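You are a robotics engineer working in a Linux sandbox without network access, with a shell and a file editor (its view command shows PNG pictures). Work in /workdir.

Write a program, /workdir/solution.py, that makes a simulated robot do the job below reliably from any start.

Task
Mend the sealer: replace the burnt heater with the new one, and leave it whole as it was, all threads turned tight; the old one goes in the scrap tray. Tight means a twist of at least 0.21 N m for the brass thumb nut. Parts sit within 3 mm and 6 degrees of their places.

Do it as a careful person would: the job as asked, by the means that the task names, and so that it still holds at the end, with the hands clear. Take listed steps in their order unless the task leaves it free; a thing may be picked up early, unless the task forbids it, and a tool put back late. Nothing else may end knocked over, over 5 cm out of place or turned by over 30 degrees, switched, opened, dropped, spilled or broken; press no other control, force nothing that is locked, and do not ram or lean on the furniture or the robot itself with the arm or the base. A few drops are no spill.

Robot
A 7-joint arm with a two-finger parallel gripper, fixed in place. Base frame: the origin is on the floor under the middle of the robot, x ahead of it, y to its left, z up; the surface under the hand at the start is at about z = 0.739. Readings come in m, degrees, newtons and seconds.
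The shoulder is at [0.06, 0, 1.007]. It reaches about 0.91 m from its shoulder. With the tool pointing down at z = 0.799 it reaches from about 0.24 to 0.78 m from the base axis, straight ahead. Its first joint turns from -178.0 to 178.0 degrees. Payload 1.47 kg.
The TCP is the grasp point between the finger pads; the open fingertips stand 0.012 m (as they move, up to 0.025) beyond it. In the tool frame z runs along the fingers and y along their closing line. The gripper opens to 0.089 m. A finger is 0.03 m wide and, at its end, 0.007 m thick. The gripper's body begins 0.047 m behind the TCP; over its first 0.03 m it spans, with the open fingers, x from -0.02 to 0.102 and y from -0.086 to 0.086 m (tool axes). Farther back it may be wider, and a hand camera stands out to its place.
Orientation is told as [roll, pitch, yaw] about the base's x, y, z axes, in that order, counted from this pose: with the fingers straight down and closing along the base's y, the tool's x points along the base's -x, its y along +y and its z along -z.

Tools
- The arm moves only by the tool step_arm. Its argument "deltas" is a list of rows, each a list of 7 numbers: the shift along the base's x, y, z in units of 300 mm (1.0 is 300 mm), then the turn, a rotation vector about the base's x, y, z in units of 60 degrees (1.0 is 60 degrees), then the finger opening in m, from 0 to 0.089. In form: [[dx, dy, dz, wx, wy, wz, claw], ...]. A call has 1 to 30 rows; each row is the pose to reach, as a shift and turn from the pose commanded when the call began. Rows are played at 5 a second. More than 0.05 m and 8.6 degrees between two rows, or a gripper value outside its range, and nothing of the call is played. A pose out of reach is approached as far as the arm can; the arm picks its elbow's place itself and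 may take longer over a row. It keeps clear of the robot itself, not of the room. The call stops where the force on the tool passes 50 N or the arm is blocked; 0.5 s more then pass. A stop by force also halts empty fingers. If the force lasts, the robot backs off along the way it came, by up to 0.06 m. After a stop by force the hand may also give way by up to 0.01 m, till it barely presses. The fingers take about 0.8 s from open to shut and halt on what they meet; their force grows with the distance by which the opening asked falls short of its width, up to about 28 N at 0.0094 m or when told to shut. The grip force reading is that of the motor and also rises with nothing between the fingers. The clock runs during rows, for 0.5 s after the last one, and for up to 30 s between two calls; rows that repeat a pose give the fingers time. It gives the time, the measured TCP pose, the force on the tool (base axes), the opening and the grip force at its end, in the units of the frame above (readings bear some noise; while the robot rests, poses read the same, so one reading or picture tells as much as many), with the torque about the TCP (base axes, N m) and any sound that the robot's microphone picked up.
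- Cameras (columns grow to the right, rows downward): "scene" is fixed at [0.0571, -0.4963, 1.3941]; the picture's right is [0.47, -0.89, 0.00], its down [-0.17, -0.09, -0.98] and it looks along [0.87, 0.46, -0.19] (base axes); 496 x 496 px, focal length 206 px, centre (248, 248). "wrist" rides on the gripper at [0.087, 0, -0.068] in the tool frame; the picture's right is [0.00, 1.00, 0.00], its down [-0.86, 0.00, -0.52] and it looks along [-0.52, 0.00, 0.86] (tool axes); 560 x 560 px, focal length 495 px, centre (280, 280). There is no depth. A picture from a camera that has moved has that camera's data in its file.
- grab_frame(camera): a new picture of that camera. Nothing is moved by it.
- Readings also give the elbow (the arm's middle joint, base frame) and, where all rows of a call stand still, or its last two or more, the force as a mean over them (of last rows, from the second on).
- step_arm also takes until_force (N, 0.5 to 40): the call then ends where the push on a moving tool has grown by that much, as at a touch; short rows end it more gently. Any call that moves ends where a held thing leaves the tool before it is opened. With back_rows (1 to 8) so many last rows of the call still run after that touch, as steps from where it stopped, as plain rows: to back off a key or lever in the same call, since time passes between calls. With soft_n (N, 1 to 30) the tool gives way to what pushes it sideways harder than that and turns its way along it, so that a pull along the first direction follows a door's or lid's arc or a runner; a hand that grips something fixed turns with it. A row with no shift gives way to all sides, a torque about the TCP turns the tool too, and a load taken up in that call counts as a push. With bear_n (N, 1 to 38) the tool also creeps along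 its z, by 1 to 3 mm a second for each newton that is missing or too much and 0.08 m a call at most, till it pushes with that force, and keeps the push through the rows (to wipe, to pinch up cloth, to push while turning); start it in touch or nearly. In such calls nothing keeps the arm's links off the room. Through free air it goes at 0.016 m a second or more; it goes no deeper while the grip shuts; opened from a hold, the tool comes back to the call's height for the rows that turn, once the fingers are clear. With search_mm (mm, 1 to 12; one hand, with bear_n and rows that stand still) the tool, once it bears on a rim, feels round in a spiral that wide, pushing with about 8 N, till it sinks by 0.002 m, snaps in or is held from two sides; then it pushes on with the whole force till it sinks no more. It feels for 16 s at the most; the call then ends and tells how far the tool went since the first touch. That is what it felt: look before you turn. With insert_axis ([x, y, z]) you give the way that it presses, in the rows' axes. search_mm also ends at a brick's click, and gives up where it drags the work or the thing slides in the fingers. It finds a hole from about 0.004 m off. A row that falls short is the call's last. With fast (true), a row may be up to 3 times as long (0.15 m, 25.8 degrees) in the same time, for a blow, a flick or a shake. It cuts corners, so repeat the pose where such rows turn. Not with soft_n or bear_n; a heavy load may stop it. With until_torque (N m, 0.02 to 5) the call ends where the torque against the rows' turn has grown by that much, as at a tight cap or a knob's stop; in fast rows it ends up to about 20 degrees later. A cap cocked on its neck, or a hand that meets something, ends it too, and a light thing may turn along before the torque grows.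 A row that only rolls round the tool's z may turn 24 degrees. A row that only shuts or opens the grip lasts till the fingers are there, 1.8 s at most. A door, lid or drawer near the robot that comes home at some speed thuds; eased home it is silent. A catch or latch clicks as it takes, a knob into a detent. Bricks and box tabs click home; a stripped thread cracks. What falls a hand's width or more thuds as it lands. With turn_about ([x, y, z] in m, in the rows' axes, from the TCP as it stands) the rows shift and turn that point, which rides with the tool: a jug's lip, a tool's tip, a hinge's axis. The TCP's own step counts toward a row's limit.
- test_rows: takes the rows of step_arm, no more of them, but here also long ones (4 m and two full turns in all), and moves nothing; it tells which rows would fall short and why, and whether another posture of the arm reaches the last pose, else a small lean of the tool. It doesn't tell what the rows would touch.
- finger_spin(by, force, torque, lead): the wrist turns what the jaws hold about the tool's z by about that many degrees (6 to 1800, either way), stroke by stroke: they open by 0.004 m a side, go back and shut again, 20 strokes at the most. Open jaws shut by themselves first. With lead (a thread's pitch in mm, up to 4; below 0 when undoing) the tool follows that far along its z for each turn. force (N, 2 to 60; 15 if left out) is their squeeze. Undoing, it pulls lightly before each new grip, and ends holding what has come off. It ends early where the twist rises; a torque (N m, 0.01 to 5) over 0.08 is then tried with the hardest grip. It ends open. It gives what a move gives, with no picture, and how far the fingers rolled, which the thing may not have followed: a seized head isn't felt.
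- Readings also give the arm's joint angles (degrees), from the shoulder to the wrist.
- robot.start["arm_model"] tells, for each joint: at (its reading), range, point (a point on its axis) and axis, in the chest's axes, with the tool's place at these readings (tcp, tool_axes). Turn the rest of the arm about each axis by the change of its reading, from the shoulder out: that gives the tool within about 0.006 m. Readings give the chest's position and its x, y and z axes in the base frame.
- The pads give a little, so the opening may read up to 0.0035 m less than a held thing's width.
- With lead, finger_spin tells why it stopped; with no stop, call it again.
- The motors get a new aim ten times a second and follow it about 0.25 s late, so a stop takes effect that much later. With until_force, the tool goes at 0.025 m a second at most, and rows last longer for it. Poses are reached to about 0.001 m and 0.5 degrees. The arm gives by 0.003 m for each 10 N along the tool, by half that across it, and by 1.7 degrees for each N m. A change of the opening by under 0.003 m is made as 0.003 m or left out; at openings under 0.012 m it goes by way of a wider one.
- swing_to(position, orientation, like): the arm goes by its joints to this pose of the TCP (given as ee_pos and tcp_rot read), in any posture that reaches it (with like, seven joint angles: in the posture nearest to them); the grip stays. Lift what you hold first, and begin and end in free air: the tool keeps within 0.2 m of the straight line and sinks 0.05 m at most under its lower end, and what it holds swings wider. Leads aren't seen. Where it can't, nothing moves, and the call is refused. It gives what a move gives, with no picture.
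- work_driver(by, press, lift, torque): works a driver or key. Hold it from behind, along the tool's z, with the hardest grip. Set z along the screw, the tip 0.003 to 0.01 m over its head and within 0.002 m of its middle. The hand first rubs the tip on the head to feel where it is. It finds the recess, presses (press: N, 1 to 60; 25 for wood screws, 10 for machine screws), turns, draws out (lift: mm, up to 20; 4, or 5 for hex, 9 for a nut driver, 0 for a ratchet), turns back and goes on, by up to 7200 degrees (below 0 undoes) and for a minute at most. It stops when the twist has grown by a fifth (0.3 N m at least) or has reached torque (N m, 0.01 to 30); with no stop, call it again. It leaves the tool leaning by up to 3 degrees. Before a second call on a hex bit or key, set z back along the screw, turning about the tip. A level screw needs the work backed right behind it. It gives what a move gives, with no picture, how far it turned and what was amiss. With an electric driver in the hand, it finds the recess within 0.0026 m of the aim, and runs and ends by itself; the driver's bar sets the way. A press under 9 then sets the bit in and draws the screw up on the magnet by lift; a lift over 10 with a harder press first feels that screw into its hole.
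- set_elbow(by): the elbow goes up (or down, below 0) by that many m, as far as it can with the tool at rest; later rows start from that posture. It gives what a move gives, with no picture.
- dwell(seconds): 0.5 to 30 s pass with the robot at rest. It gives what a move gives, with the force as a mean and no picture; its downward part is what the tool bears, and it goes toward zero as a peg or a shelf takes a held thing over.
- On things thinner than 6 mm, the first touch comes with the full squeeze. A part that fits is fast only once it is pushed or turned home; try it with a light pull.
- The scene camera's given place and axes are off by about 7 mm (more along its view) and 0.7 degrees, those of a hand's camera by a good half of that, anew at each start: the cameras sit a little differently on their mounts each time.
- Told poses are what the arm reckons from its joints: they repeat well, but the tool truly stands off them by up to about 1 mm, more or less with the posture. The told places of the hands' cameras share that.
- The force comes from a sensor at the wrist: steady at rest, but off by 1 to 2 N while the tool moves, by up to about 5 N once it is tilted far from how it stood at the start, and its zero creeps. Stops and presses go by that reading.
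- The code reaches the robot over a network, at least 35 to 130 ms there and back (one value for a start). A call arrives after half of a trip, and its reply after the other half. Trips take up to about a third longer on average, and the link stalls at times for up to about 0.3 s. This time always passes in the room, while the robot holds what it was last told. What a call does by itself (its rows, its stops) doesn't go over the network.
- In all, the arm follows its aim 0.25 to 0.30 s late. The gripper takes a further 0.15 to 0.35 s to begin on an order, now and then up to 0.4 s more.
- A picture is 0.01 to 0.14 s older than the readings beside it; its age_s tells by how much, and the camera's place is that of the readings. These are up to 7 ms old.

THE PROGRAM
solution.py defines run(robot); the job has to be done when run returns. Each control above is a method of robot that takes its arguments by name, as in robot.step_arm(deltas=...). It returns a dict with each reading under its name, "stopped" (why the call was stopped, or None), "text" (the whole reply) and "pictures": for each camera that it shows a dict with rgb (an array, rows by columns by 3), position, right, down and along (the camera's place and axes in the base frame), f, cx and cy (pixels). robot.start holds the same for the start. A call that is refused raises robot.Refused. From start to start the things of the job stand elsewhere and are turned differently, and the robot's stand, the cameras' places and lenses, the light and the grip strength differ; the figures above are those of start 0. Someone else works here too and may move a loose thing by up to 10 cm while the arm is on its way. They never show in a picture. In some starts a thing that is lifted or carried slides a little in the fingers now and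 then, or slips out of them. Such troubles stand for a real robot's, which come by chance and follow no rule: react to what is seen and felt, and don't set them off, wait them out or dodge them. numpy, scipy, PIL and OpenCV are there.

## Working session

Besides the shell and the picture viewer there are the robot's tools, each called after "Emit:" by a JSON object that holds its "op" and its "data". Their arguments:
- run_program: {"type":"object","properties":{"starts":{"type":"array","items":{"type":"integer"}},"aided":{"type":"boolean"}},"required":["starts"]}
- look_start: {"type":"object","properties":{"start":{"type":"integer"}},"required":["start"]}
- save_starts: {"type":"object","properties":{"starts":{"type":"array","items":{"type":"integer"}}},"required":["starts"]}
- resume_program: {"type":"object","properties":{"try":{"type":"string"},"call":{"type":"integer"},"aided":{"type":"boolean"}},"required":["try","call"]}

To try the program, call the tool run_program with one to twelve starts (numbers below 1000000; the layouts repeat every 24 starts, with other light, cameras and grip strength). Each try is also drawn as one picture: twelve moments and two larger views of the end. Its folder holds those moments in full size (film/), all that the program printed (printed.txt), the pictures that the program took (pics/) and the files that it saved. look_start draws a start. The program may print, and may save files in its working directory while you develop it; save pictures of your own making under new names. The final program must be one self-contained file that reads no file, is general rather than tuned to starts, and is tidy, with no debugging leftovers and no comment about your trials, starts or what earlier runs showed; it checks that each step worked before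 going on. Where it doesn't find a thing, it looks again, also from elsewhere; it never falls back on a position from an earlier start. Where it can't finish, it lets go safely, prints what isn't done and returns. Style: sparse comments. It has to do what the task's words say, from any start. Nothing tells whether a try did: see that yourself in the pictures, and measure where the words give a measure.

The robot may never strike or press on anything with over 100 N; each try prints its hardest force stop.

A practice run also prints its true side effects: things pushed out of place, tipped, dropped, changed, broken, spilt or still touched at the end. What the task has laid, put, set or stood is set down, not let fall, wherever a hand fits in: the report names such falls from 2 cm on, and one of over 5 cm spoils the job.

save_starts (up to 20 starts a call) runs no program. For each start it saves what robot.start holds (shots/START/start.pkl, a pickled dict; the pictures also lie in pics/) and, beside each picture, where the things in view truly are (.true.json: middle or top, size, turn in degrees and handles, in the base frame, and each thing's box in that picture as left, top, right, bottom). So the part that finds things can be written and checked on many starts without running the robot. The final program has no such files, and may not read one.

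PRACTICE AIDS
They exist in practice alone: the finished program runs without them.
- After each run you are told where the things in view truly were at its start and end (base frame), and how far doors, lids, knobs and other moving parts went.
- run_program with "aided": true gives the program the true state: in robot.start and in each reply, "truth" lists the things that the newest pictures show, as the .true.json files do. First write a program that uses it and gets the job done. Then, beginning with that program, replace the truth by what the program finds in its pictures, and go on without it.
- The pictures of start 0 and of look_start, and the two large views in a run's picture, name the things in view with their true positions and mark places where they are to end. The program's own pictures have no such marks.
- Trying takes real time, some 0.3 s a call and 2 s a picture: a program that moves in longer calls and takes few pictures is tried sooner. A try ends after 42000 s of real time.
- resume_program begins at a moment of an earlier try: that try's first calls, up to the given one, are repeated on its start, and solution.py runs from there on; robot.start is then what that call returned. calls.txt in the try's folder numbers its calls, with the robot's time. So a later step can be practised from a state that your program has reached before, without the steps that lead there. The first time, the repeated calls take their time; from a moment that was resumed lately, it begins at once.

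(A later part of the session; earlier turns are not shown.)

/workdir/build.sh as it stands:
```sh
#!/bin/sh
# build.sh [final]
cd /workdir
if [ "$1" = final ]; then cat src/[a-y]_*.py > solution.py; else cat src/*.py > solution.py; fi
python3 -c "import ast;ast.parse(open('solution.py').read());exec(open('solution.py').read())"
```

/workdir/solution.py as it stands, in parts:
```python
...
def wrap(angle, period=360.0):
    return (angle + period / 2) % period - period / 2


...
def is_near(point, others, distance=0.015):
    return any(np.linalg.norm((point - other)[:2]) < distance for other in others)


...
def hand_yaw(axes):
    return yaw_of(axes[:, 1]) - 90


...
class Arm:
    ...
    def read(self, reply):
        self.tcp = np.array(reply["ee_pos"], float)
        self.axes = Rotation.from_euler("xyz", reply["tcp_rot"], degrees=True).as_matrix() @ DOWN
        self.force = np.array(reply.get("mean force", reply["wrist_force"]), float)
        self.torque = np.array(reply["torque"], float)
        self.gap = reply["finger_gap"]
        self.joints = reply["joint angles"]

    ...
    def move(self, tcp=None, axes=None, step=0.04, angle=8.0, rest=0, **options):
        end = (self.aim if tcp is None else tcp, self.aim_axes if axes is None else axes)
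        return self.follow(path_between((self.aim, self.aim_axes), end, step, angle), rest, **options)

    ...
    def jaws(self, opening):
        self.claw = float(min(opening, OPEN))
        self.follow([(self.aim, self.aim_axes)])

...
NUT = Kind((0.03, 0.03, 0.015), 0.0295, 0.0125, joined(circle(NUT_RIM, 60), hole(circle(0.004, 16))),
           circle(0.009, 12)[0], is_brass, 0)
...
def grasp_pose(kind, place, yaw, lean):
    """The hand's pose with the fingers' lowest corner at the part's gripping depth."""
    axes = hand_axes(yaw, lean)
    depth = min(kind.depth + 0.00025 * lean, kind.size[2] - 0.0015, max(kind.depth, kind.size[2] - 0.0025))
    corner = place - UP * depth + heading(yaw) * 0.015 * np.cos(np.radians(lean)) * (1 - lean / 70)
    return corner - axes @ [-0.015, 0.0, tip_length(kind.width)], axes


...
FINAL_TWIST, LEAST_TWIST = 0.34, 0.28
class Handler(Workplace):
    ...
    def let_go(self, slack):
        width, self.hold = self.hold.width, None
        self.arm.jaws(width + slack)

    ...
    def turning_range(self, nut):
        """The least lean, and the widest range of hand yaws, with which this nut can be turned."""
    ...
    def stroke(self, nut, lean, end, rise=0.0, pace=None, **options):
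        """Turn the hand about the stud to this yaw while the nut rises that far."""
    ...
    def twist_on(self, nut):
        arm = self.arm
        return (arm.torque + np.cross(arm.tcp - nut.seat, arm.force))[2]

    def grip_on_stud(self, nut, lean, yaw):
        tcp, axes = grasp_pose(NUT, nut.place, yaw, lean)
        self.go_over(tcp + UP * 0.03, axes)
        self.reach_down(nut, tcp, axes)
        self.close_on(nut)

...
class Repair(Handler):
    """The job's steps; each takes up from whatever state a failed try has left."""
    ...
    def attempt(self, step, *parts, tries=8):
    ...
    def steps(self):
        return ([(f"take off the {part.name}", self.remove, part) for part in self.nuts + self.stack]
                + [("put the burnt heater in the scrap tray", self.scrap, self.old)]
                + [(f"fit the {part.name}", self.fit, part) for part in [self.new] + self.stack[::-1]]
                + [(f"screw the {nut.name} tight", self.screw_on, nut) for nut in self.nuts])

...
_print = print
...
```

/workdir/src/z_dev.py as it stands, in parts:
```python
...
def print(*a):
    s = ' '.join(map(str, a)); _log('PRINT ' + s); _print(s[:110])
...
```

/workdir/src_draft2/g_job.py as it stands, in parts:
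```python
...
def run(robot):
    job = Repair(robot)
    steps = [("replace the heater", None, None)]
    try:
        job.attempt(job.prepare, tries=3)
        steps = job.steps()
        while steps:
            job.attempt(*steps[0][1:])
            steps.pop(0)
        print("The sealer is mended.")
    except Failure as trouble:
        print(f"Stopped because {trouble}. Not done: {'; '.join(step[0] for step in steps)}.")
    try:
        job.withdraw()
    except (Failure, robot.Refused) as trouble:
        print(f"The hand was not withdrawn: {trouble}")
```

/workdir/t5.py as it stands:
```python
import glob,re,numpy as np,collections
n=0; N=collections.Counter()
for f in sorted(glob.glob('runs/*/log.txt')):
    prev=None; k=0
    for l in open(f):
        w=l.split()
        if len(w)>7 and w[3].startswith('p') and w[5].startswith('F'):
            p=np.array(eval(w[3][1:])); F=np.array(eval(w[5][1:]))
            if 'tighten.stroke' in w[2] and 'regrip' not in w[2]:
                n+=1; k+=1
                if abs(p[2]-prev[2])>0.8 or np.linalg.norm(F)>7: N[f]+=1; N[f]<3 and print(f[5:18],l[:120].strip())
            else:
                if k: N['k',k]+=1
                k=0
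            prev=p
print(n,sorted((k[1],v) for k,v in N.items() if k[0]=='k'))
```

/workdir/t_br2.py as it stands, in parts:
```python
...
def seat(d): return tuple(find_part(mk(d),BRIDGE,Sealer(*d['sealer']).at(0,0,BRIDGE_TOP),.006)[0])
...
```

```bash
cd /workdir && cat > harness/tight.py <<'E'

# ---- harness: loosen and tighten a nut many times, in several ways ----
import time, json
def _run(robot):
    global NUT
    job = Repair(robot); arm = job.arm
    job.attempt(job.prepare, tries=3)
    rng = np.random.default_rng(int(abs(job.sealer.origin[0]) * 1e6) + SEED)
    nut = job.nuts[0]; lean0, low, high = job.turning_range(nut); mid = (low + high) / 2; base = NUT
    job.grip_on_stud(nut, lean0, mid); job.let_go(0.009)
    out = open('cycles.txt', 'w'); t0 = time.time()
    def sync():
        job.hold = None; arm.jaws(0.04); arm.move(rest=1); arm.aim, arm.aim_axes = arm.tcp, arm.axes
    def grip(lean, yaw, squeeze=0.0):
        job.hold = None; arm.jaws(0.0385)
        arm.move(*grasp_pose(NUT, nut.seat, hand_yaw(arm.aim_axes), lean), angle=4) if abs(arm.aim_axes[2, 2] + np.cos(np.radians(lean))) > .002 else None
        job.stroke(nut, lean, yaw); idle = job.twist_on(nut); arm.jaws(squeeze); return idle
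    for k in range(CYCLES):
        name = list(VARIANTS)[k % len(VARIANTS)]; v = VARIANTS[name]; R = dict(v=name, tw=[], dz=[], stop=[], g=[], F=[])
        lean = max(lean0, v.get('lean', 0)); NUT = base._replace(depth=v.get('depth', base.depth)); nut.place = nut.seat.copy()
        try:
            y = mid + rng.uniform(-30, 0); grip(lean, y); z = arm.tcp[2]
            s = job.stroke(nut, lean, y + 20, pace=4); R['open'] = [round((arm.tcp[2] - z) * 1000, 1), s]
            if s: sync(); out.write(json.dumps(R) + '\n'); continue
            job.stroke(nut, lean, y + rng.uniform(45, 60)); z = arm.tcp[2]
            s = job.stroke(nut, lean, y - 40, pace=5, until_torque=0.15); R['down'] = [round((arm.tcp[2] - z) * 1000, 1), s, round(job.twist_on(nut), 2)]
            if s and 'torque' not in s: sync()
            y = mid + 20 + rng.uniform(-15, 15) + v.get('spin', 0)
            def note(s):
                global _z
                R['tw'].append(round(job.twist_on(nut) - idle, 2)); R['dz'].append(round((arm.tcp[2] - _z) * 1000, 1)); _z = arm.tcp[2]
                R['g'].append(round(arm.gap * 1000, 1)); R['F'].append(round(float(np.linalg.norm(arm.force)), 1))
                if s and 'torque' not in s: R['stop'].append(s)
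            global _z
            idle = grip(lean, y, v.get('squeeze', 0.0)); _z = arm.tcp[2]
            if v['how'] == 'steps':
                for yaw in y - np.arange(v['step'], 41, v['step']):
                    note(job.stroke(nut, lean, yaw, pace=v['step'] + 1))
                    if R['stop'] or sum(R['tw'][-3:]) / 3 > FINAL_TWIST: break
            elif v['how'] == 'sweep':
                note(job.stroke(nut, lean, y - 40, pace=v['pace'], until_torque=v['torque']))
            elif v['how'] == 'spin':
                r = robot.finger_spin(by=v['by'], force=v['force'], torque=v['torque']); arm.read(r); R['text'] = r['text'][-400:] if k < 12 else ''
                R['stop'] = [r['stopped']] if r['stopped'] and 'limit' in r['stopped'] else []; R['why'] = r['stopped']
                sync()
            R['turned'] = round(wrap(y - hand_yaw(arm.axes)), 1)
            if R['stop'] or np.linalg.norm(arm.aim - arm.tcp) > 0.0012: sync()
        except (Failure, robot.Refused) as e:
            R['err'] = str(e); sync()
        out.write(json.dumps(R) + '\n'); out.flush()
    _print('cycles', k + 1, 'real s', round(time.time() - t0))
E
./build.sh && cat harness/tight.py >> solution.py && cat >> solution.py <<'E'
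SEED=0; CYCLES=200
VARIANTS=dict(A=dict(how='steps',step=2), B=dict(how='sweep',pace=2,torque=.36), D=dict(how='steps',step=2,depth=.008), E=dict(how='steps',step=2,lean=12), C=dict(how='spin',by=60,force=30,torque=.33))
E
```

```text
(no output)
```

Emit:
{"op": "run_program", "data": {"starts": [136,137,124,118,132,131,138,141], "aided": true}}

```text
start 136: the program ran to its end; ended at 4804 s after 3246 calls; force stops 0; side effects: none; picture: runs/027_start136/film.png
truly, at the start (base frame, m): insulating washer middle [0.615, -0.292, 0.79], turned -104.0 degrees; insulating washer middle [0.598, -0.359, 0.79], turned -104.0 degrees; heater middle [0.708, -0.35, 0.756], turned -10.0 degrees; heater middle [0.598, -0.358, 0.806], turned -104.0 degrees; knurled fin wheel middle [0.615, -0.292, 0.831], turned -104.0 degrees; knurled fin wheel middle [0.598, -0.359, 0.831], turned -104.0 degrees; bronze wheel collar middle [0.615, -0.292, 0.85], turned -104.0 degrees; bronze wheel collar middle [0.598, -0.359, 0.85], turned -104.0 degrees; bearing bridge middle [0.606, -0.325, 0.862], turned -104.0 degrees; brass thumb nut middle [0.631, -0.228, 0.875], turned -104.0 degrees; brass thumb nut middle [0.582, -0.422, 0.875], turned -104.0 degrees; burnt heater middle [0.615, -0.292, 0.806], turned -104.0 degrees; scrap tray top [0.88, -0.024, 0.749], turned -104.0 degrees
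truly, at the end (base frame, m): insulating washer middle [0.615, -0.292, 0.79], turned -104.0 degrees; heater middle [0.708, -0.35, 0.756], turned -10.0 degrees; knurled fin wheel middle [0.615, -0.292, 0.831], turned -104.0 degrees; knurled fin wheel middle [0.598, -0.359, 0.831], turned -104.0 degrees; bronze wheel collar middle [0.615, -0.292, 0.85], turned -104.0 degrees; bearing bridge middle [0.606, -0.325, 0.862], turned -104.0 degrees; brass thumb nut middle [0.631, -0.228, 0.875], turned -168.0 degrees; brass thumb nut middle [0.582, -0.422, 0.875], turned -102.0 degrees; burnt heater middle [0.615, -0.292, 0.806], turned -104.0 degrees; scrap tray middle [0.88, -0.024, 0.76], turned -104.0 degrees; leaflet middle [0.854, -0.525, 0.878], turned -115.0 degrees
cycles 200 real s 5368

start 137: the program ran to its end; ended at 5068 s after 3351 calls; force stops 0; side effects: none; picture: runs/027_start137/film.png
truly, at the start (base frame, m): insulating washer middle [0.623, -0.283, 0.78], turned -93.0 degrees; insulating washer middle [0.619, -0.351, 0.78], turned -93.0 degrees; heater middle [0.448, -0.215, 0.746], turned 103.0 degrees; heater middle [0.619, -0.351, 0.796], turned -93.0 degrees; knurled fin wheel middle [0.623, -0.283, 0.821], turned -93.0 degrees; knurled fin wheel middle [0.619, -0.351, 0.821], turned -93.0 degrees; bronze wheel collar middle [0.623, -0.283, 0.84], turned -93.0 degrees; bronze wheel collar middle [0.619, -0.351, 0.84], turned -93.0 degrees; bearing bridge middle [0.621, -0.317, 0.852], turned -93.0 degrees; brass thumb nut middle [0.626, -0.217, 0.865], turned -93.0 degrees; brass thumb nut middle [0.615, -0.417, 0.865], turned -93.0 degrees; burnt heater middle [0.623, -0.282, 0.796], turned -93.0 degrees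; scrap tray top [0.83, 0.032, 0.739], turned -93.0 degrees
truly, at the end (base frame, m): insulating washer middle [0.623, -0.283, 0.78], turned -93.0 degrees; insulating washer middle [0.619, -0.351, 0.78], turned -93.0 degrees; heater middle [0.448, -0.215, 0.746], turned 103.0 degrees; knurled fin wheel middle [0.623, -0.283, 0.821], turned -93.0 degrees; knurled fin wheel middle [0.619, -0.351, 0.821], turned -93.0 degrees; bronze wheel collar middle [0.623, -0.283, 0.84], turned -93.0 degrees; bearing bridge middle [0.621, -0.317, 0.852], turned -93.0 degrees; brass thumb nut middle [0.626, -0.217, 0.865], turned -102.0 degrees; brass thumb nut middle [0.615, -0.417, 0.865], turned -91.0 degrees; burnt heater middle [0.623, -0.282, 0.796], turned -93.0 degrees; leaflet middle [0.919, -0.286, 0.868], turned -92.0 degrees
cycles 200 real s 5833

start 124: the program ran to its end; ended at 4752 s after 3327 calls; force stops 0; side effects: none; picture: runs/027_start124/film.png
truly, at the start (base frame, m): insulating washer middle [0.646, -0.144, 0.787], turned -86.0 degrees; insulating washer middle [0.651, -0.213, 0.787], turned -86.0 degrees; heater middle [0.515, 0.101, 0.753], turned 56.0 degrees; heater middle [0.651, -0.213, 0.803], turned -86.0 degrees; knurled fin wheel middle [0.646, -0.144, 0.827], turned -86.0 degrees; knurled fin wheel middle [0.651, -0.213, 0.827], turned -86.0 degrees; bronze wheel collar middle [0.646, -0.144, 0.847], turned -86.0 degrees; bronze wheel collar middle [0.651, -0.213, 0.847], turned -86.0 degrees; bearing bridge middle [0.648, -0.179, 0.859], turned -86.0 degrees; brass thumb nut middle [0.641, -0.079, 0.871], turned -86.0 degrees; brass thumb nut middle [0.656, -0.278, 0.871], turned -86.0 degrees;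 burnt heater middle [0.646, -0.144, 0.803], turned -86.0 degrees; scrap tray top [0.81, 0.195, 0.746], turned -86.0 degrees
truly, at the end (base frame, m): insulating washer middle [0.646, -0.144, 0.787], turned -86.0 degrees; insulating washer middle [0.651, -0.213, 0.787], turned -86.0 degrees; heater middle [0.515, 0.101, 0.753], turned 56.0 degrees; knurled fin wheel middle [0.646, -0.144, 0.827], turned -86.0 degrees; knurled fin wheel middle [0.651, -0.213, 0.827], turned -86.0 degrees; bronze wheel collar middle [0.646, -0.144, 0.847], turned -86.0 degrees; bearing bridge middle [0.648, -0.179, 0.859], turned -86.0 degrees; brass thumb nut middle [0.641, -0.079, 0.871], turned -94.0 degrees; burnt heater middle [0.646, -0.144, 0.803], turned -86.0 degrees; scrap tray top [0.81, 0.195, 0.746], turned -86.0 degrees; leaflet middle [0.968, -0.194, 0.874], turned -74.0 degrees; scrap tray middle [0.81, 0.195, 0.757], turned -86.0 degrees
cycles 200 real s 5465

start 118: the program ran to its end; ended at 4834 s after 3362 calls; force stops 0; side effects: none; picture: runs/027_start118/film.png
truly, at the start (base frame, m): insulating washer middle [0.467, -0.525, 0.789], turned -122.0 degrees; heater middle [0.326, -0.532, 0.755], turned 154.0 degrees; knurled fin wheel middle [0.467, -0.525, 0.83], turned -122.0 degrees; knurled fin wheel middle [0.43, -0.584, 0.83], turned -122.0 degrees; bronze wheel collar middle [0.467, -0.525, 0.849], turned -122.0 degrees; bearing bridge middle [0.448, -0.555, 0.861], turned -122.0 degrees; brass thumb nut middle [0.501, -0.47, 0.874], turned -122.0 degrees; brass thumb nut middle [0.396, -0.64, 0.874], turned -122.0 degrees; burnt heater middle [0.467, -0.525, 0.805], turned -122.0 degrees; scrap tray top [0.799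, -0.348, 0.748], turned -122.0 degrees
truly, at the end (base frame, m): insulating washer middle [0.467, -0.525, 0.789], turned -122.0 degrees; heater middle [0.326, -0.532, 0.755], turned 154.0 degrees; knurled fin wheel middle [0.467, -0.525, 0.83], turned -122.0 degrees; knurled fin wheel middle [0.43, -0.584, 0.83], turned -122.0 degrees; bronze wheel collar middle [0.467, -0.525, 0.849], turned -122.0 degrees; bearing bridge middle [0.448, -0.555, 0.861], turned -122.0 degrees; brass thumb nut middle [0.501, -0.47, 0.874], turned -129.0 degrees; brass thumb nut middle [0.396, -0.64, 0.874], turned -120.0 degrees; burnt heater middle [0.467, -0.525, 0.805], turned -122.0 degrees; scrap tray top [0.799, -0.348, 0.748], turned -122.0 degrees; leaflet middle [0.713, -0.723, 0.877], turned -109.0 degrees; scrap tray middle [0.799, -0.348, 0.759], turned -122.0 degrees
cycles 200 real s 5581

start 132: the program ran to its end; ended at 5279 s after 3349 calls; force stops 0; side effects: none; picture: runs/027_start132/film.png
truly, at the start (base frame, m): insulating washer middle [0.622, -0.2, 0.789], turned -95.0 degrees; insulating washer middle [0.617, -0.269, 0.789], turned -95.0 degrees; heater middle [0.49, -0.279, 0.755], turned 129.0 degrees; heater middle [0.617, -0.269, 0.805], turned -95.0 degrees; knurled fin wheel middle [0.622, -0.2, 0.83], turned -95.0 degrees; knurled fin wheel middle [0.617, -0.269, 0.83], turned -95.0 degrees; bronze wheel collar middle [0.622, -0.2, 0.849], turned -95.0 degrees; bronze wheel collar middle [0.617, -0.269, 0.849], turned -95.0 degrees; bearing bridge middle [0.62, -0.235, 0.861], turned -95.0 degrees; brass thumb nut middle [0.628, -0.135, 0.874], turned -95.0 degrees; brass thumb nut middle [0.611, -0.334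, 0.874], turned -95.0 degrees; burnt heater middle [0.622, -0.2, 0.805], turned -95.0 degrees; scrap tray top [0.839, 0.109, 0.748], turned -95.0 degrees
truly, at the end (base frame, m): insulating washer middle [0.622, -0.2, 0.789], turned -95.0 degrees; heater middle [0.49, -0.279, 0.755], turned 129.0 degrees; knurled fin wheel middle [0.622, -0.2, 0.83], turned -95.0 degrees; knurled fin wheel middle [0.617, -0.269, 0.83], turned -95.0 degrees; bronze wheel collar middle [0.622, -0.2, 0.849], turned -95.0 degrees; bearing bridge middle [0.62, -0.235, 0.861], turned -95.0 degrees; brass thumb nut middle [0.628, -0.135, 0.874], turned -103.0 degrees; brass thumb nut middle [0.611, -0.334, 0.874], turned -93.0 degrees; burnt heater middle [0.622, -0.2, 0.805], turned -95.0 degrees; scrap tray middle [0.839, 0.109, 0.759], turned -95.0 degrees; leaflet middle [0.945, -0.292, 0.877], turned -85.0 degrees
cycles 200 real s 5967

start 131: the program ran to its end; ended at 5047 s after 3448 calls; force stops 0; side effects: none; picture: runs/027_start131/film.png
truly, at the start (base frame, m): insulating washer middle [0.551, 0.387, 0.775], turned -42.0 degrees; insulating washer middle [0.602, 0.341, 0.775], turned -42.0 degrees; heater middle [0.537, 0.222, 0.741], turned 35.0 degrees; heater middle [0.602, 0.341, 0.791], turned -42.0 degrees; knurled fin wheel middle [0.551, 0.387, 0.816], turned -42.0 degrees; knurled fin wheel middle [0.602, 0.341, 0.816], turned -42.0 degrees; bronze wheel collar middle [0.602, 0.341, 0.835], turned -42.0 degrees; bearing bridge middle [0.577, 0.364, 0.847], turned -42.0 degrees; brass thumb nut middle [0.503, 0.431, 0.86], turned -42.0 degrees; brass thumb nut middle [0.651, 0.297, 0.86], turned -42.0 degrees; burnt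 heater middle [0.551, 0.387, 0.791], turned -42.0 degrees; scrap tray top [0.36, 0.497, 0.734], turned -100.0 degrees
truly, at the end (base frame, m): insulating washer middle [0.551, 0.387, 0.775], turned -42.0 degrees; insulating washer middle [0.602, 0.341, 0.775], turned -42.0 degrees; heater middle [0.537, 0.222, 0.741], turned 35.0 degrees; knurled fin wheel middle [0.551, 0.387, 0.816], turned -42.0 degrees; bronze wheel collar middle [0.551, 0.387, 0.835], turned -42.0 degrees; bearing bridge middle [0.577, 0.364, 0.847], turned -42.0 degrees; brass thumb nut middle [0.503, 0.431, 0.86], turned -50.0 degrees; burnt heater middle [0.551, 0.387, 0.791], turned -42.0 degrees; scrap tray top [0.36, 0.497, 0.734], turned -100.0 degrees; scrap tray middle [0.36, 0.497, 0.745], turned -100.0 degrees; leaflet middle [0.794, 0.581, 0.863], turned -62.0 degrees
cycles 200 real s 5737

start 138: the program ran to its end; ended at 5044 s after 3447 calls; force stops 0; side effects: none; picture: runs/027_start138/film.png
truly, at the start (base frame, m): insulating washer middle [0.662, 0.182, 0.79], turned -54.0 degrees; insulating washer middle [0.703, 0.126, 0.79], turned -54.0 degrees; heater middle [0.548, 0.123, 0.756], turned -74.0 degrees; heater middle [0.702, 0.126, 0.806], turned -54.0 degrees; knurled fin wheel middle [0.662, 0.182, 0.831], turned -54.0 degrees; knurled fin wheel middle [0.703, 0.126, 0.831], turned -54.0 degrees; bronze wheel collar middle [0.662, 0.182, 0.85], turned -54.0 degrees; bronze wheel collar middle [0.703, 0.126, 0.85], turned -54.0 degrees; bearing bridge middle [0.682, 0.154, 0.862], turned -54.0 degrees; brass thumb nut middle [0.624, 0.236, 0.875], turned -54.0 degrees; brass thumb nut middle [0.741, 0.073, 0.875], turned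 -54.0 degrees; burnt heater middle [0.662, 0.182, 0.806], turned -54.0 degrees; scrap tray top [0.628, 0.558, 0.749], turned -54.0 degrees
truly, at the end (base frame, m): insulating washer middle [0.662, 0.182, 0.79], turned -54.0 degrees; heater middle [0.548, 0.123, 0.756], turned -74.0 degrees; knurled fin wheel middle [0.662, 0.182, 0.831], turned -54.0 degrees; bronze wheel collar middle [0.662, 0.182, 0.85], turned -54.0 degrees; bearing bridge middle [0.682, 0.154, 0.862], turned -54.0 degrees; brass thumb nut middle [0.624, 0.236, 0.875], turned -63.0 degrees; burnt heater middle [0.662, 0.182, 0.806], turned -54.0 degrees; scrap tray top [0.628, 0.558, 0.749], turned -54.0 degrees; leaflet middle [0.904, 0.332, 0.878], turned -70.0 degrees; scrap tray middle [0.628, 0.558, 0.76], turned -54.0 degrees
cycles 200 real s 5792

start 141: the program ran to its end; ended at 4863 s after 3325 calls; force stops 0; side effects: none; picture: runs/027_start141/film.png
truly, at the start (base frame, m): insulating washer middle [0.653, 0.233, 0.786], turned -52.0 degrees; insulating washer middle [0.696, 0.179, 0.786], turned -52.0 degrees; heater middle [0.567, 0.117, 0.752], turned 160.0 degrees; heater middle [0.696, 0.179, 0.802], turned -52.0 degrees; knurled fin wheel middle [0.653, 0.233, 0.826], turned -52.0 degrees; knurled fin wheel middle [0.696, 0.179, 0.826], turned -52.0 degrees; bronze wheel collar middle [0.653, 0.233, 0.846], turned -52.0 degrees; bearing bridge middle [0.675, 0.206, 0.858], turned -52.0 degrees; brass thumb nut middle [0.613, 0.284, 0.87], turned -52.0 degrees; brass thumb nut middle [0.737, 0.127, 0.87], turned -52.0 degrees; burnt heater middle [0.653, 0.233, 0.802], turned -52.0 degrees; scrap tray top [0.6, 0.606, 0.745],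 turned -52.0 degrees
truly, at the end (base frame, m): insulating washer middle [0.696, 0.179, 0.786], turned -52.0 degrees; heater middle [0.567, 0.117, 0.752], turned 160.0 degrees; knurled fin wheel middle [0.653, 0.233, 0.826], turned -52.0 degrees; knurled fin wheel middle [0.696, 0.179, 0.826], turned -52.0 degrees; bronze wheel collar middle [0.653, 0.233, 0.846], turned -52.0 degrees; bearing bridge middle [0.675, 0.206, 0.858], turned -52.0 degrees; brass thumb nut middle [0.613, 0.284, 0.87], turned -60.0 degrees; scrap tray top [0.6, 0.606, 0.745], turned -52.0 degrees; scrap tray middle [0.6, 0.606, 0.756], turned -52.0 degrees; leaflet middle [0.962, 0.368, 0.873], turned -50.0 degrees
cycles 200 real s 5553
```

```bash
cd /workdir; cat > cy.py <<'E'
import glob,json,sys,numpy as np,collections
C=[dict(json.loads(l),run=f[5:-11]) for f in sorted(glob.glob(f'runs/{sys.argv[1]}/cycles.txt')) for l in open(f)]
for v in sorted({c['v'] for c in C}):
    cs=[c for c in C if c['v']==v]; t=[c for c in cs if c['tw']]
    kick=[c for c in t if max(map(abs,c['dz']))>0.9 or max(c['g'])>31 or c['stop']]
    print(v,len(cs),'strokes',sum(len(c['tw']) for c in t),'kicks',len(kick),[max(c['dz'],key=abs) for c in kick][:14],'open',[c['open'][0] for c in cs if 'open' in c and abs(c['open'][0])>1.2][:8],'down',[c['down'][0] for c in cs if 'down' in c and abs(c['down'][0])>1.2][:8],'err',collections.Counter(c.get('err') for c in cs))
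    if t: print('   final tw',np.percentile([c['tw'][-1] for c in t],[1,10,50,90,99]).round(2),'turned',np.percentile([c.get('turned',0) for c in t],[1,10,50,90,99]).round(),'maxF',np.percentile([max(c['F']) for c in t],[50,90,99]).round(1), 'noise', np.median([np.abs(np.diff(c['tw'],2)).mean() for c in t if len(c['tw'])>2] or [0]).round(3))
E
python3 cy.py '027*'; grep -m1 '"C"' runs/027_start136/cycles.txt | cut -c1-900; grep -h '"C"' runs/027_start*/cycles.txt | sed 's/.*"why"//; s/"turned.*//' | sort | uniq -c; grep '"A"' runs/027_start136/cycles.txt | head -12 | cut -c10-120; grep -h heard runs/027*/log.txt | sed 's/.*heard/heard/' | sort | uniq -c
```

```text
A 320 strokes 3249 kicks 0 [] open [-1.3, -1.3, -1.3, -1.3] down [] err Counter({None: 320})
   final tw [0.32 0.37 0.41 0.46 0.51] turned [ 5.  9. 17. 33. 37.] maxF [2.3 4.1 5.2] noise 0.067
B 320 strokes 320 kicks 22 [-1.0, -1.0, -1.1, -1.1, -1.5, -1.4, -1.0, -1.3, -1.1, -1.2, -1.0, -1.4, -1.0, -1.0] open [] down [] err Counter({None: 320})
   final tw [-0.3  -0.26 -0.15  0.01  0.31] turned [ 5.  7. 16. 31. 38.] maxF [1.2 2.1 3. ] noise 0.0
C 320 strokes 0 kicks 0 [] open [-1.3] down [] err Counter({None: 320})
D 320 strokes 3489 kicks 0 [] open [] down [] err Counter({None: 320})
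   final tw [0.33 0.37 0.41 0.45 0.47] turned [ 9. 11. 19. 33. 37.] maxF [1.7 3.2 5. ] noise 0.06
E 320 strokes 3287 kicks 0 [] open [] down [] err Counter({None: 320})
   final tw [0.31 0.36 0.42 0.46 0.49] turned [ 5.  9. 19. 31. 36.] maxF [2.4 4.1 5.1] noise 0.09
{"v": "C", "tw": [], "dz": [], "stop": [], "g": [], "F": [], "open": [-0.4, null], "down": [-0.1, "stopped in row 10: the torque grew by the amount asked; the commanded pose is now the measured one", -0.16], "text": "_force: [0.1, -0.2, -0.2]\nmean force: [0.03, -0.25, -0.2]\ntorque: [0.03, 0.0, 0.0]\nfinger_gap: 0.044\ngrip_force: 0.1\njoint angles: [-22.7, 31.8, 1.3, 85.6, -0.8, 62.5, -12.5]\nelbow: [0.2441, -0.0759, 1.2279]\nchest position: [0.0001, 0.0, 1.007]\nchest axes: [[1.0, 0.0, 0.0], [0.0, 1.0, 0.0], [0.0, 0.0, 1.0]]\nfingers rolled: 7.0\nstrokes: 2\nstopped: the twist at the wrist rose to the torque asked for", "why": "the twist at the wrist rose to the torque asked for", "turned": 19.7}
    245 : "the twist at the wrist rose to the torque asked for", 
     75 : null, 
, "tw": [0.21, 0.21, 0.32, 0.36, 0.4], "dz": [0.0, 0.0, 0.0, 0.0, 0.0], "stop": [], "g": [28.8, 28.8, 28.8, 28.
, "tw": [0.09, 0.17, 0.19, 0.25, 0.27, 0.31, 0.35, 0.4], "dz": [0.0, 0.0, 0.0, 0.0, 0.0, 0.0, 0.0, 0.0], "stop"
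, "tw": [0.23, 0.24, 0.28, 0.18, 0.18, 0.13, 0.12, 0.08, 0.16, 0.27, 0.29, 0.29, 0.41, 0.46], "dz": [-0.1, 0.0,
, "tw": [0.21, 0.05, 0.3, 0.14, 0.39, 0.45, 0.35], "dz": [0.0, 0.0, 0.0, -0.1, 0.0, 0.0, 0.0], "stop": [], "g":
, "tw": [0.08, 0.17, 0.28, 0.25, 0.21, 0.19, 0.17, 0.14, -0.0, 0.22, 0.28, 0.33, 0.38, 0.39], "dz": [0.0, 0.0, 
, "tw": [0.12, 0.25, 0.33, 0.35, 0.36], "dz": [0.0, 0.0, 0.0, 0.0, 0.0], "stop": [], "g": [28.8, 28.8, 28.8, 28
, "tw": [0.06, 0.23, 0.3, 0.32, 0.4, 0.38], "dz": [0.0, 0.0, 0.0, -0.1, 0.0, 0.0], "stop": [], "g": [29.2, 29.2
, "tw": [0.16, 0.09, 0.16, 0.19, 0.26, 0.3, 0.33, 0.34, 0.36], "dz": [-0.2, 0.0, 0.0, 0.0, -0.1, 0.0, 0.0, 0.0,
, "tw": [0.24, 0.28, 0.33, 0.38, 0.34], "dz": [0.0, 0.0, 0.0, -0.1, -0.1], "stop": [], "g": [29.6, 29.6, 29.6, 
, "tw": [0.24, 0.27, 0.25, 0.21, 0.2, 0.16, 0.09, -0.11, 0.15, 0.27, 0.33, 0.38, 0.42], "dz": [-0.1, 0.0, -0.2,
, "tw": [0.1, 0.19, 0.22, 0.23, 0.26, 0.2, 0.33, 0.36, 0.43], "dz": [-0.1, 0.0, 0.0, 0.0, 0.0, 0.1, 0.0, 0.0, 0
, "tw": [0.09, 0.3, 0.05, 0.39, 0.42, 0.45], "dz": [0.0, 0.0, 0.0, 0.1, 0.0, 0.0], "stop": [], "g": [28.8, 29.2
```

```bash
cd /workdir && python3 - <<'E'
s=open('harness/tight.py').read()
s=s.replace('''    job.grip_on_stud(nut, lean0, mid); job.let_go(0.009)
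''','''    steps = job.steps()
    for i in SETUP: job.attempt(*steps[i][1:])
    nut.place = nut.seat.copy()
    job.grip_on_stud(nut, lean0, mid); job.let_go(0.009)
''')
open('harness/tight.py','w').write(s)
E
./build.sh && cat harness/tight.py >> solution.py && cat >> solution.py <<'E'
SEED=0; CYCLES=45; SETUP=[0,1,2,9,10]
VARIANTS=dict(A=dict(how='steps',step=2), B=dict(how='sweep',pace=2,torque=.36), D=dict(how='steps',step=2,depth=.008))
E
```

```text
(no output)
```

Emit:
{"op": "run_program", "data": {"starts": [136,137,124,118,132,131], "aided": true}}

```text
start 136: the program ran to its end; ended at 1423 s after 961 calls; force stops 0; side effects: fin nut0 is still touched; picture: runs/028_start136/film.png
truly, at the start (base frame, m): insulating washer middle [0.615, -0.292, 0.79], turned -104.0 degrees; insulating washer middle [0.598, -0.359, 0.79], turned -104.0 degrees; heater middle [0.708, -0.35, 0.756], turned -10.0 degrees; heater middle [0.598, -0.358, 0.806], turned -104.0 degrees; knurled fin wheel middle [0.615, -0.292, 0.831], turned -104.0 degrees; knurled fin wheel middle [0.598, -0.359, 0.831], turned -104.0 degrees; bronze wheel collar middle [0.615, -0.292, 0.85], turned -104.0 degrees; bronze wheel collar middle [0.598, -0.359, 0.85], turned -104.0 degrees; bearing bridge middle [0.606, -0.325, 0.862], turned -104.0 degrees; brass thumb nut middle [0.631, -0.228, 0.875], turned -104.0 degrees; brass thumb nut middle [0.582, -0.422, 0.875], turned -104.0 degrees; burnt heater middle [0.615, -0.292, 0.806], turned -104.0 degrees; scrap tray top [0.88, -0.024, 0.749], turned -104.0 degrees
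truly, at the end (base frame, m): insulating washer middle [0.615, -0.292, 0.79], turned -104.0 degrees; heater middle [0.708, -0.35, 0.756], turned -10.0 degrees; knurled fin wheel middle [0.615, -0.292, 0.831], turned -104.0 degrees; knurled fin wheel middle [0.598, -0.359, 0.831], turned -104.0 degrees; bronze wheel collar middle [0.615, -0.292, 0.85], turned -104.0 degrees; bearing bridge middle [0.607, -0.326, 0.862], turned -104.0 degrees; brass thumb nut middle [0.631, -0.228, 0.875], turned -108.0 degrees; brass thumb nut middle [0.45, -0.451, 0.753], turned -59.0 degrees; burnt heater middle [0.615, -0.292, 0.806], turned -104.0 degrees; scrap tray middle [0.88, -0.024, 0.76], turned -104.0 degrees; leaflet middle [0.854, -0.525, 0.878], turned -115.0 degrees
cycles 45 real s 865

start 137: the program ran to its end; ended at 1548 s after 1008 calls; force stops 0; side effects: fin nut0 is still touched; picture: runs/028_start137/film.png
truly, at the start (base frame, m): insulating washer middle [0.623, -0.283, 0.78], turned -93.0 degrees; insulating washer middle [0.619, -0.351, 0.78], turned -93.0 degrees; heater middle [0.448, -0.215, 0.746], turned 103.0 degrees; heater middle [0.619, -0.351, 0.796], turned -93.0 degrees; knurled fin wheel middle [0.623, -0.283, 0.821], turned -93.0 degrees; knurled fin wheel middle [0.619, -0.351, 0.821], turned -93.0 degrees; bronze wheel collar middle [0.623, -0.283, 0.84], turned -93.0 degrees; bronze wheel collar middle [0.619, -0.351, 0.84], turned -93.0 degrees; bearing bridge middle [0.621, -0.317, 0.852], turned -93.0 degrees; brass thumb nut middle [0.626, -0.217, 0.865], turned -93.0 degrees; brass thumb nut middle [0.615, -0.417, 0.865], turned -93.0 degrees; burnt heater middle [0.623, -0.282, 0.796], turned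 -93.0 degrees; scrap tray top [0.83, 0.032, 0.739], turned -93.0 degrees
truly, at the end (base frame, m): insulating washer middle [0.623, -0.283, 0.78], turned -93.0 degrees; insulating washer middle [0.619, -0.351, 0.78], turned -93.0 degrees; heater middle [0.448, -0.215, 0.746], turned 103.0 degrees; knurled fin wheel middle [0.623, -0.283, 0.821], turned -93.0 degrees; knurled fin wheel middle [0.619, -0.351, 0.821], turned -93.0 degrees; bronze wheel collar middle [0.623, -0.283, 0.84], turned -93.0 degrees; bearing bridge middle [0.621, -0.317, 0.853], turned -93.0 degrees; brass thumb nut middle [0.626, -0.217, 0.865], turned -57.0 degrees; brass thumb nut middle [0.458, -0.367, 0.743], turned -47.0 degrees; burnt heater middle [0.623, -0.282, 0.796], turned -93.0 degrees; leaflet middle [0.919, -0.286, 0.868], turned -92.0 degrees
cycles 45 real s 1062

start 124: the program ran to its end; ended at 1303 s after 950 calls; force stops 0; side effects: fin nut0 is still touched; picture: runs/028_start124/film.png
truly, at the start (base frame, m): insulating washer middle [0.646, -0.144, 0.787], turned -86.0 degrees; insulating washer middle [0.651, -0.213, 0.787], turned -86.0 degrees; heater middle [0.515, 0.101, 0.753], turned 56.0 degrees; heater middle [0.651, -0.213, 0.803], turned -86.0 degrees; knurled fin wheel middle [0.646, -0.144, 0.827], turned -86.0 degrees; knurled fin wheel middle [0.651, -0.213, 0.827], turned -86.0 degrees; bronze wheel collar middle [0.646, -0.144, 0.847], turned -86.0 degrees; bronze wheel collar middle [0.651, -0.213, 0.847], turned -86.0 degrees; bearing bridge middle [0.648, -0.179, 0.859], turned -86.0 degrees; brass thumb nut middle [0.641, -0.079, 0.871], turned -86.0 degrees; brass thumb nut middle [0.656, -0.278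, 0.871], turned -86.0 degrees; burnt heater middle [0.646, -0.144, 0.803], turned -86.0 degrees; scrap tray top [0.81, 0.195, 0.746], turned -86.0 degrees
truly, at the end (base frame, m): insulating washer middle [0.646, -0.144, 0.787], turned -86.0 degrees; insulating washer middle [0.651, -0.213, 0.787], turned -86.0 degrees; heater middle [0.515, 0.101, 0.753], turned 56.0 degrees; knurled fin wheel middle [0.646, -0.144, 0.827], turned -86.0 degrees; knurled fin wheel middle [0.651, -0.213, 0.827], turned -86.0 degrees; bronze wheel collar middle [0.646, -0.144, 0.847], turned -86.0 degrees; bearing bridge middle [0.648, -0.179, 0.859], turned -86.0 degrees; brass thumb nut middle [0.641, -0.079, 0.871], turned -90.0 degrees; burnt heater middle [0.646, -0.144, 0.803], turned -86.0 degrees; scrap tray top [0.81, 0.195, 0.746], turned -86.0 degrees; leaflet middle [0.968, -0.194, 0.874], turned -74.0 degrees; scrap tray middle [0.81, 0.195, 0.757], turned -86.0 degrees
cycles 45 real s 802

start 118: the program ran to its end; ended at 1496 s after 1008 calls; force stops 0; side effects: fin nut0 is still touched; picture: runs/028_start118/film.png
truly, at the start (base frame, m): insulating washer middle [0.467, -0.525, 0.789], turned -122.0 degrees; heater middle [0.326, -0.532, 0.755], turned 154.0 degrees; knurled fin wheel middle [0.467, -0.525, 0.83], turned -122.0 degrees; knurled fin wheel middle [0.43, -0.584, 0.83], turned -122.0 degrees; bronze wheel collar middle [0.467, -0.525, 0.849], turned -122.0 degrees; bearing bridge middle [0.448, -0.555, 0.861], turned -122.0 degrees; brass thumb nut middle [0.501, -0.47, 0.874], turned -122.0 degrees; brass thumb nut middle [0.396, -0.64, 0.874], turned -122.0 degrees; burnt heater middle [0.467, -0.525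, 0.805], turned -122.0 degrees; scrap tray top [0.799, -0.348, 0.748], turned -122.0 degrees
truly, at the end (base frame, m): insulating washer middle [0.467, -0.525, 0.789], turned -122.0 degrees; heater middle [0.326, -0.532, 0.755], turned 154.0 degrees; knurled fin wheel middle [0.467, -0.525, 0.83], turned -122.0 degrees; knurled fin wheel middle [0.43, -0.584, 0.83], turned -122.0 degrees; bronze wheel collar middle [0.467, -0.525, 0.849], turned -122.0 degrees; bearing bridge middle [0.449, -0.555, 0.861], turned -122.0 degrees; brass thumb nut middle [0.501, -0.47, 0.874], turned -123.0 degrees; brass thumb nut middle [0.262, -0.627, 0.752], turned 43.0 degrees; burnt heater middle [0.467, -0.525, 0.805], turned -122.0 degrees; scrap tray top [0.799, -0.348, 0.748], turned -122.0 degrees; leaflet middle [0.713, -0.723, 0.877], turned -109.0 degrees; scrap tray middle [0.799, -0.348, 0.759], turned -122.0 degrees
cycles 45 real s 886

start 132: the program ran to its end; ended at 1425 s after 926 calls; force stops 0; side effects: fin nut0 is still touched; picture: runs/028_start132/film.png
truly, at the start (base frame, m): insulating washer middle [0.622, -0.2, 0.789], turned -95.0 degrees; insulating washer middle [0.617, -0.269, 0.789], turned -95.0 degrees; heater middle [0.49, -0.279, 0.755], turned 129.0 degrees; heater middle [0.617, -0.269, 0.805], turned -95.0 degrees; knurled fin wheel middle [0.622, -0.2, 0.83], turned -95.0 degrees; knurled fin wheel middle [0.617, -0.269, 0.83], turned -95.0 degrees; bronze wheel collar middle [0.622, -0.2, 0.849], turned -95.0 degrees; bronze wheel collar middle [0.617, -0.269, 0.849], turned -95.0 degrees; bearing bridge middle [0.62, -0.235, 0.861], turned -95.0 degrees; brass thumb nut middle [0.628, -0.135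, 0.874], turned -95.0 degrees; brass thumb nut middle [0.611, -0.334, 0.874], turned -95.0 degrees; burnt heater middle [0.622, -0.2, 0.805], turned -95.0 degrees; scrap tray top [0.839, 0.109, 0.748], turned -95.0 degrees
truly, at the end (base frame, m): insulating washer middle [0.622, -0.2, 0.789], turned -95.0 degrees; heater middle [0.49, -0.279, 0.755], turned 129.0 degrees; knurled fin wheel middle [0.622, -0.2, 0.83], turned -95.0 degrees; knurled fin wheel middle [0.617, -0.269, 0.83], turned -95.0 degrees; bronze wheel collar middle [0.622, -0.2, 0.849], turned -95.0 degrees; bearing bridge middle [0.62, -0.235, 0.861], turned -95.0 degrees; brass thumb nut middle [0.628, -0.135, 0.874], turned -95.0 degrees; brass thumb nut middle [0.486, -0.386, 0.752], turned -48.0 degrees; burnt heater middle [0.622, -0.2, 0.805], turned -95.0 degrees; scrap tray middle [0.839, 0.109, 0.759], turned -95.0 degrees; leaflet middle [0.945, -0.292, 0.877], turned -85.0 degrees
cycles 45 real s 877

start 131: the program ran to its end; ended at 1494 s after 991 calls; force stops 0; side effects: fin nut0 is still touched; picture: runs/028_start131/film.png
truly, at the start (base frame, m): insulating washer middle [0.551, 0.387, 0.775], turned -42.0 degrees; insulating washer middle [0.602, 0.341, 0.775], turned -42.0 degrees; heater middle [0.537, 0.222, 0.741], turned 35.0 degrees; heater middle [0.602, 0.341, 0.791], turned -42.0 degrees; knurled fin wheel middle [0.551, 0.387, 0.816], turned -42.0 degrees; knurled fin wheel middle [0.602, 0.341, 0.816], turned -42.0 degrees; bronze wheel collar middle [0.602, 0.341, 0.835], turned -42.0 degrees; bearing bridge middle [0.577, 0.364, 0.847], turned -42.0 degrees; brass thumb nut middle [0.503, 0.431, 0.86], turned -42.0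 degrees; brass thumb nut middle [0.651, 0.297, 0.86], turned -42.0 degrees; burnt heater middle [0.551, 0.387, 0.791], turned -42.0 degrees; scrap tray top [0.36, 0.497, 0.734], turned -100.0 degrees
truly, at the end (base frame, m): insulating washer middle [0.551, 0.387, 0.775], turned -42.0 degrees; insulating washer middle [0.602, 0.341, 0.775], turned -42.0 degrees; heater middle [0.537, 0.222, 0.741], turned 35.0 degrees; heater middle [0.602, 0.341, 0.791], turned -42.0 degrees; knurled fin wheel middle [0.551, 0.387, 0.816], turned -42.0 degrees; knurled fin wheel middle [0.602, 0.341, 0.816], turned -42.0 degrees; bronze wheel collar middle [0.551, 0.387, 0.835], turned -42.0 degrees; bearing bridge middle [0.577, 0.364, 0.847], turned -42.0 degrees; brass thumb nut middle [0.503, 0.431, 0.86], turned -14.0 degrees; burnt heater middle [0.551, 0.387, 0.791], turned -42.0 degrees; scrap tray top [0.36, 0.497, 0.734], turned -100.0 degrees; scrap tray middle [0.36, 0.497, 0.745], turned -100.0 degrees; leaflet middle [0.794, 0.581, 0.863], turned -62.0 degrees
Trying again: the bridge slid in the fingers
Trying again: a move was stopped (stopped in row 13: the held thing left the tool; the commanded pose is now t
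cycles 45 real s 899
```

```bash
cd /workdir && python3 cy.py '028*'; python3 t5.py | tail -4
```

```text
A 90 strokes 729 kicks 0 [] open [] down [] err Counter({None: 90})
   final tw [0.34 0.37 0.44 0.5  0.53] turned [ 4.  5. 15. 27. 33.] maxF [1.7 3.9 4.6] noise 0.06
B 90 strokes 90 kicks 3 [-1.0, -1.0, -1.2] open [-1.3, -1.4, -1.6] down [] err Counter({None: 90})
   final tw [-0.3  -0.27 -0.15  0.05  0.43] turned [-0.  1. 12. 26. 39.] maxF [0.8 1.6 2.6] noise 0.0
D 90 strokes 686 kicks 2 [4.4, 1.1] open [] down [] err Counter({None: 90})
   final tw [0.32 0.35 0.42 0.46 0.48] turned [ 5.  5. 13. 25. 31.] maxF [1.4 3.1 4.2] noise 0.054
026_start136/ 393 t739 screw_on.screw_down.tighten.stroke p100.2,-0.5,157.9 r1.0,0.1,170.6 F0.8,-8.2,15.0 T0.21,0.11,-0.01 g29.6 q-33,
026_start136/ 394 t740 screw_on.screw_down.tighten.stroke p99.9,2.1,150.6 r-0.5,0.4,166.1 F-0.1,-4.2,14.9 T0.10,0.08,-0.08 g29.2 q-33,
026_start137/ 392 t766 screw_on.screw_down.tighten.stroke p98.6,-1.6,149.8 r0.0,0.1,171.7 F1.6,-6.9,2.9 T-0.01,0.15,0.15 g32.4 q-24,30
1833 [(1, 23), (3, 14), (4, 13), (5, 8), (6, 16), (7, 42), (8, 21), (9, 16), (10, 8), (11, 5), (12, 8), (13, 6), (14, 5), (15, 1), (17, 1), (18, 4), (19, 2), (20, 2), (23, 1), (26, 15)]
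```

```bash
cd /workdir; python3 - <<'E'
import glob,json
for f in sorted(glob.glob('runs/028*/cycles.txt')):
    for i,l in enumerate(open(f)):
        c=json.loads(l)
        if c['v']!='B' and c['tw'] and max(map(abs,c['dz']))>0.5: print(f[5:17],i,c['v'],c['tw'],c['dz'],c['g'],c['F'])
E
for s in 136 137 124 118 132 131; do grep -h 'tighten.stroke' runs/028_start$s/log.txt | awk '{printf "%s ", $7}' | sed 's/T[^ ]*,[^ ]*,//g'; echo; done
```

```text
028_start132 2 D [0.27, 0.45, 0.36] [4.4, -0.2, -0.1] [29.2, 29.6, 29.6] [5.0, 5.3, 5.1]
028_start136 17 D [0.26, 0.25, 0.25, 0.23, 0.2, 0.16, 0.14, 0.08, 0.11, 0.31, 0.42, 0.44] [0.0, 1.1, 0.0, -0.1, -0.1, -0.1, 0.0, -0.1, 0.0, 0.0, 0.0, 0.0] [29.6, 30.0, 30.0, 30.0, 29.6, 29.6, 29.6, 29.2, 29.2, 28.8, 29.2, 29.2] [1.4, 2.3, 2.5, 2.8, 2.9, 2.7, 2.8, 3.0, 1.0, 1.2, 1.6, 1.7]
0.17 0.22 0.18 0.14 0.14 -0.15 0.10 0.23 0.29 0.31 0.41 0.42 
0.05 0.18 0.22 0.29 0.33 0.40 0.40 
0.13 0.14 0.09 0.11 0.20 0.26 0.26 0.33 0.37 0.33 
0.11 0.04 0.17 0.19 0.25 0.32 0.31 0.39 
0.31 0.19 0.17 0.17 0.15 0.17 0.13 0.09 0.25 0.29 0.36 0.41 
0.02 0.03 0.03 0.03 0.04 0.02 0.30 0.37 0.41 
```

```bash
cd /workdir && python3 - <<'E'
import glob,json
for f in sorted(glob.glob('runs/028*/cycles.txt')):
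    print(f[5:17],[(c['turned'],c['tw'][0]) for c in map(json.loads,open(f)) if c['v']=='B'][:9])
s=open('harness/tight.py').read()
s=s.replace('''            if R['stop'] or np.linalg.norm''','''            job.hold = None; arm.jaws(0.0385)
            if k % 7 == 0:
                ts = [t for t in robot.grab_frame(camera='wrist')['truth'] if t['name'] == 'brass thumb nut' and is_near(np.array(t['centre']), [nut.seat])]
                R['yaw'] = ts and ts[0]['yaw']
            if R['stop'] or np.linalg.norm''')
open('harness/tight.py','w').write(s)
E
sed -i "s/max(map(abs,c\['dz'\]))>0.9/max(c['dz'])>0.7/; s/abs(c\['open'\]\[0\])>1.2/c['open'][0]>0.9/; s/abs(c\['down'\]\[0\])>1.2/c['down'][0]>0.9/" cy.py
./build.sh && cat harness/tight.py >> solution.py && cat >> solution.py <<'E'
SEED=1; CYCLES=150; SETUP=[0,1,2,9,10]
VARIANTS=dict(A=dict(how='steps',step=2), B=dict(how='sweep',pace=3,torque=.34))
E
```

```text
028_start118 [(18.8, -0.23), (10.1, -0.01), (18.6, -0.22), (-0.1, 0.03), (1.6, -0.27), (0.1, -0.15), (10.0, -0.02), (18.8, -0.21), (0.2, -0.15)]
028_start124 [(39.2, 0.25), (22.1, 0.05), (8.1, -0.25), (18.1, -0.27), (14.1, -0.09), (15.3, -0.17), (18.7, -0.17), (9.8, -0.02), (14.8, -0.23)]
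028_start131 [(8.8, 0.11), (27.2, -0.29), (26.3, -0.16), (17.1, -0.2), (39.2, 0.31), (28.0, 0.03), (0.1, -0.07), (13.8, 0.06), (19.0, -0.19)]
028_start132 [(26.4, -0.23), (1.2, -0.22), (0.4, -0.15), (-0.2, -0.2), (14.9, -0.01), (11.1, 0.0), (13.5, 0.05), (5.8, -0.28), (22.7, -0.12)]
028_start136 [(4.6, 0.11), (4.4, -0.05), (19.7, -0.23), (7.7, -0.16), (38.5, 0.49), (4.3, -0.09), (24.9, -0.14), (16.5, -0.05), (7.8, -0.24)]
028_start137 [(3.7, -0.19), (30.5, 0.06), (4.8, -0.06), (19.3, -0.08), (3.1, -0.08), (14.2, -0.05), (24.0, -0.11), (38.8, 0.42), (20.4, -0.15)]
```

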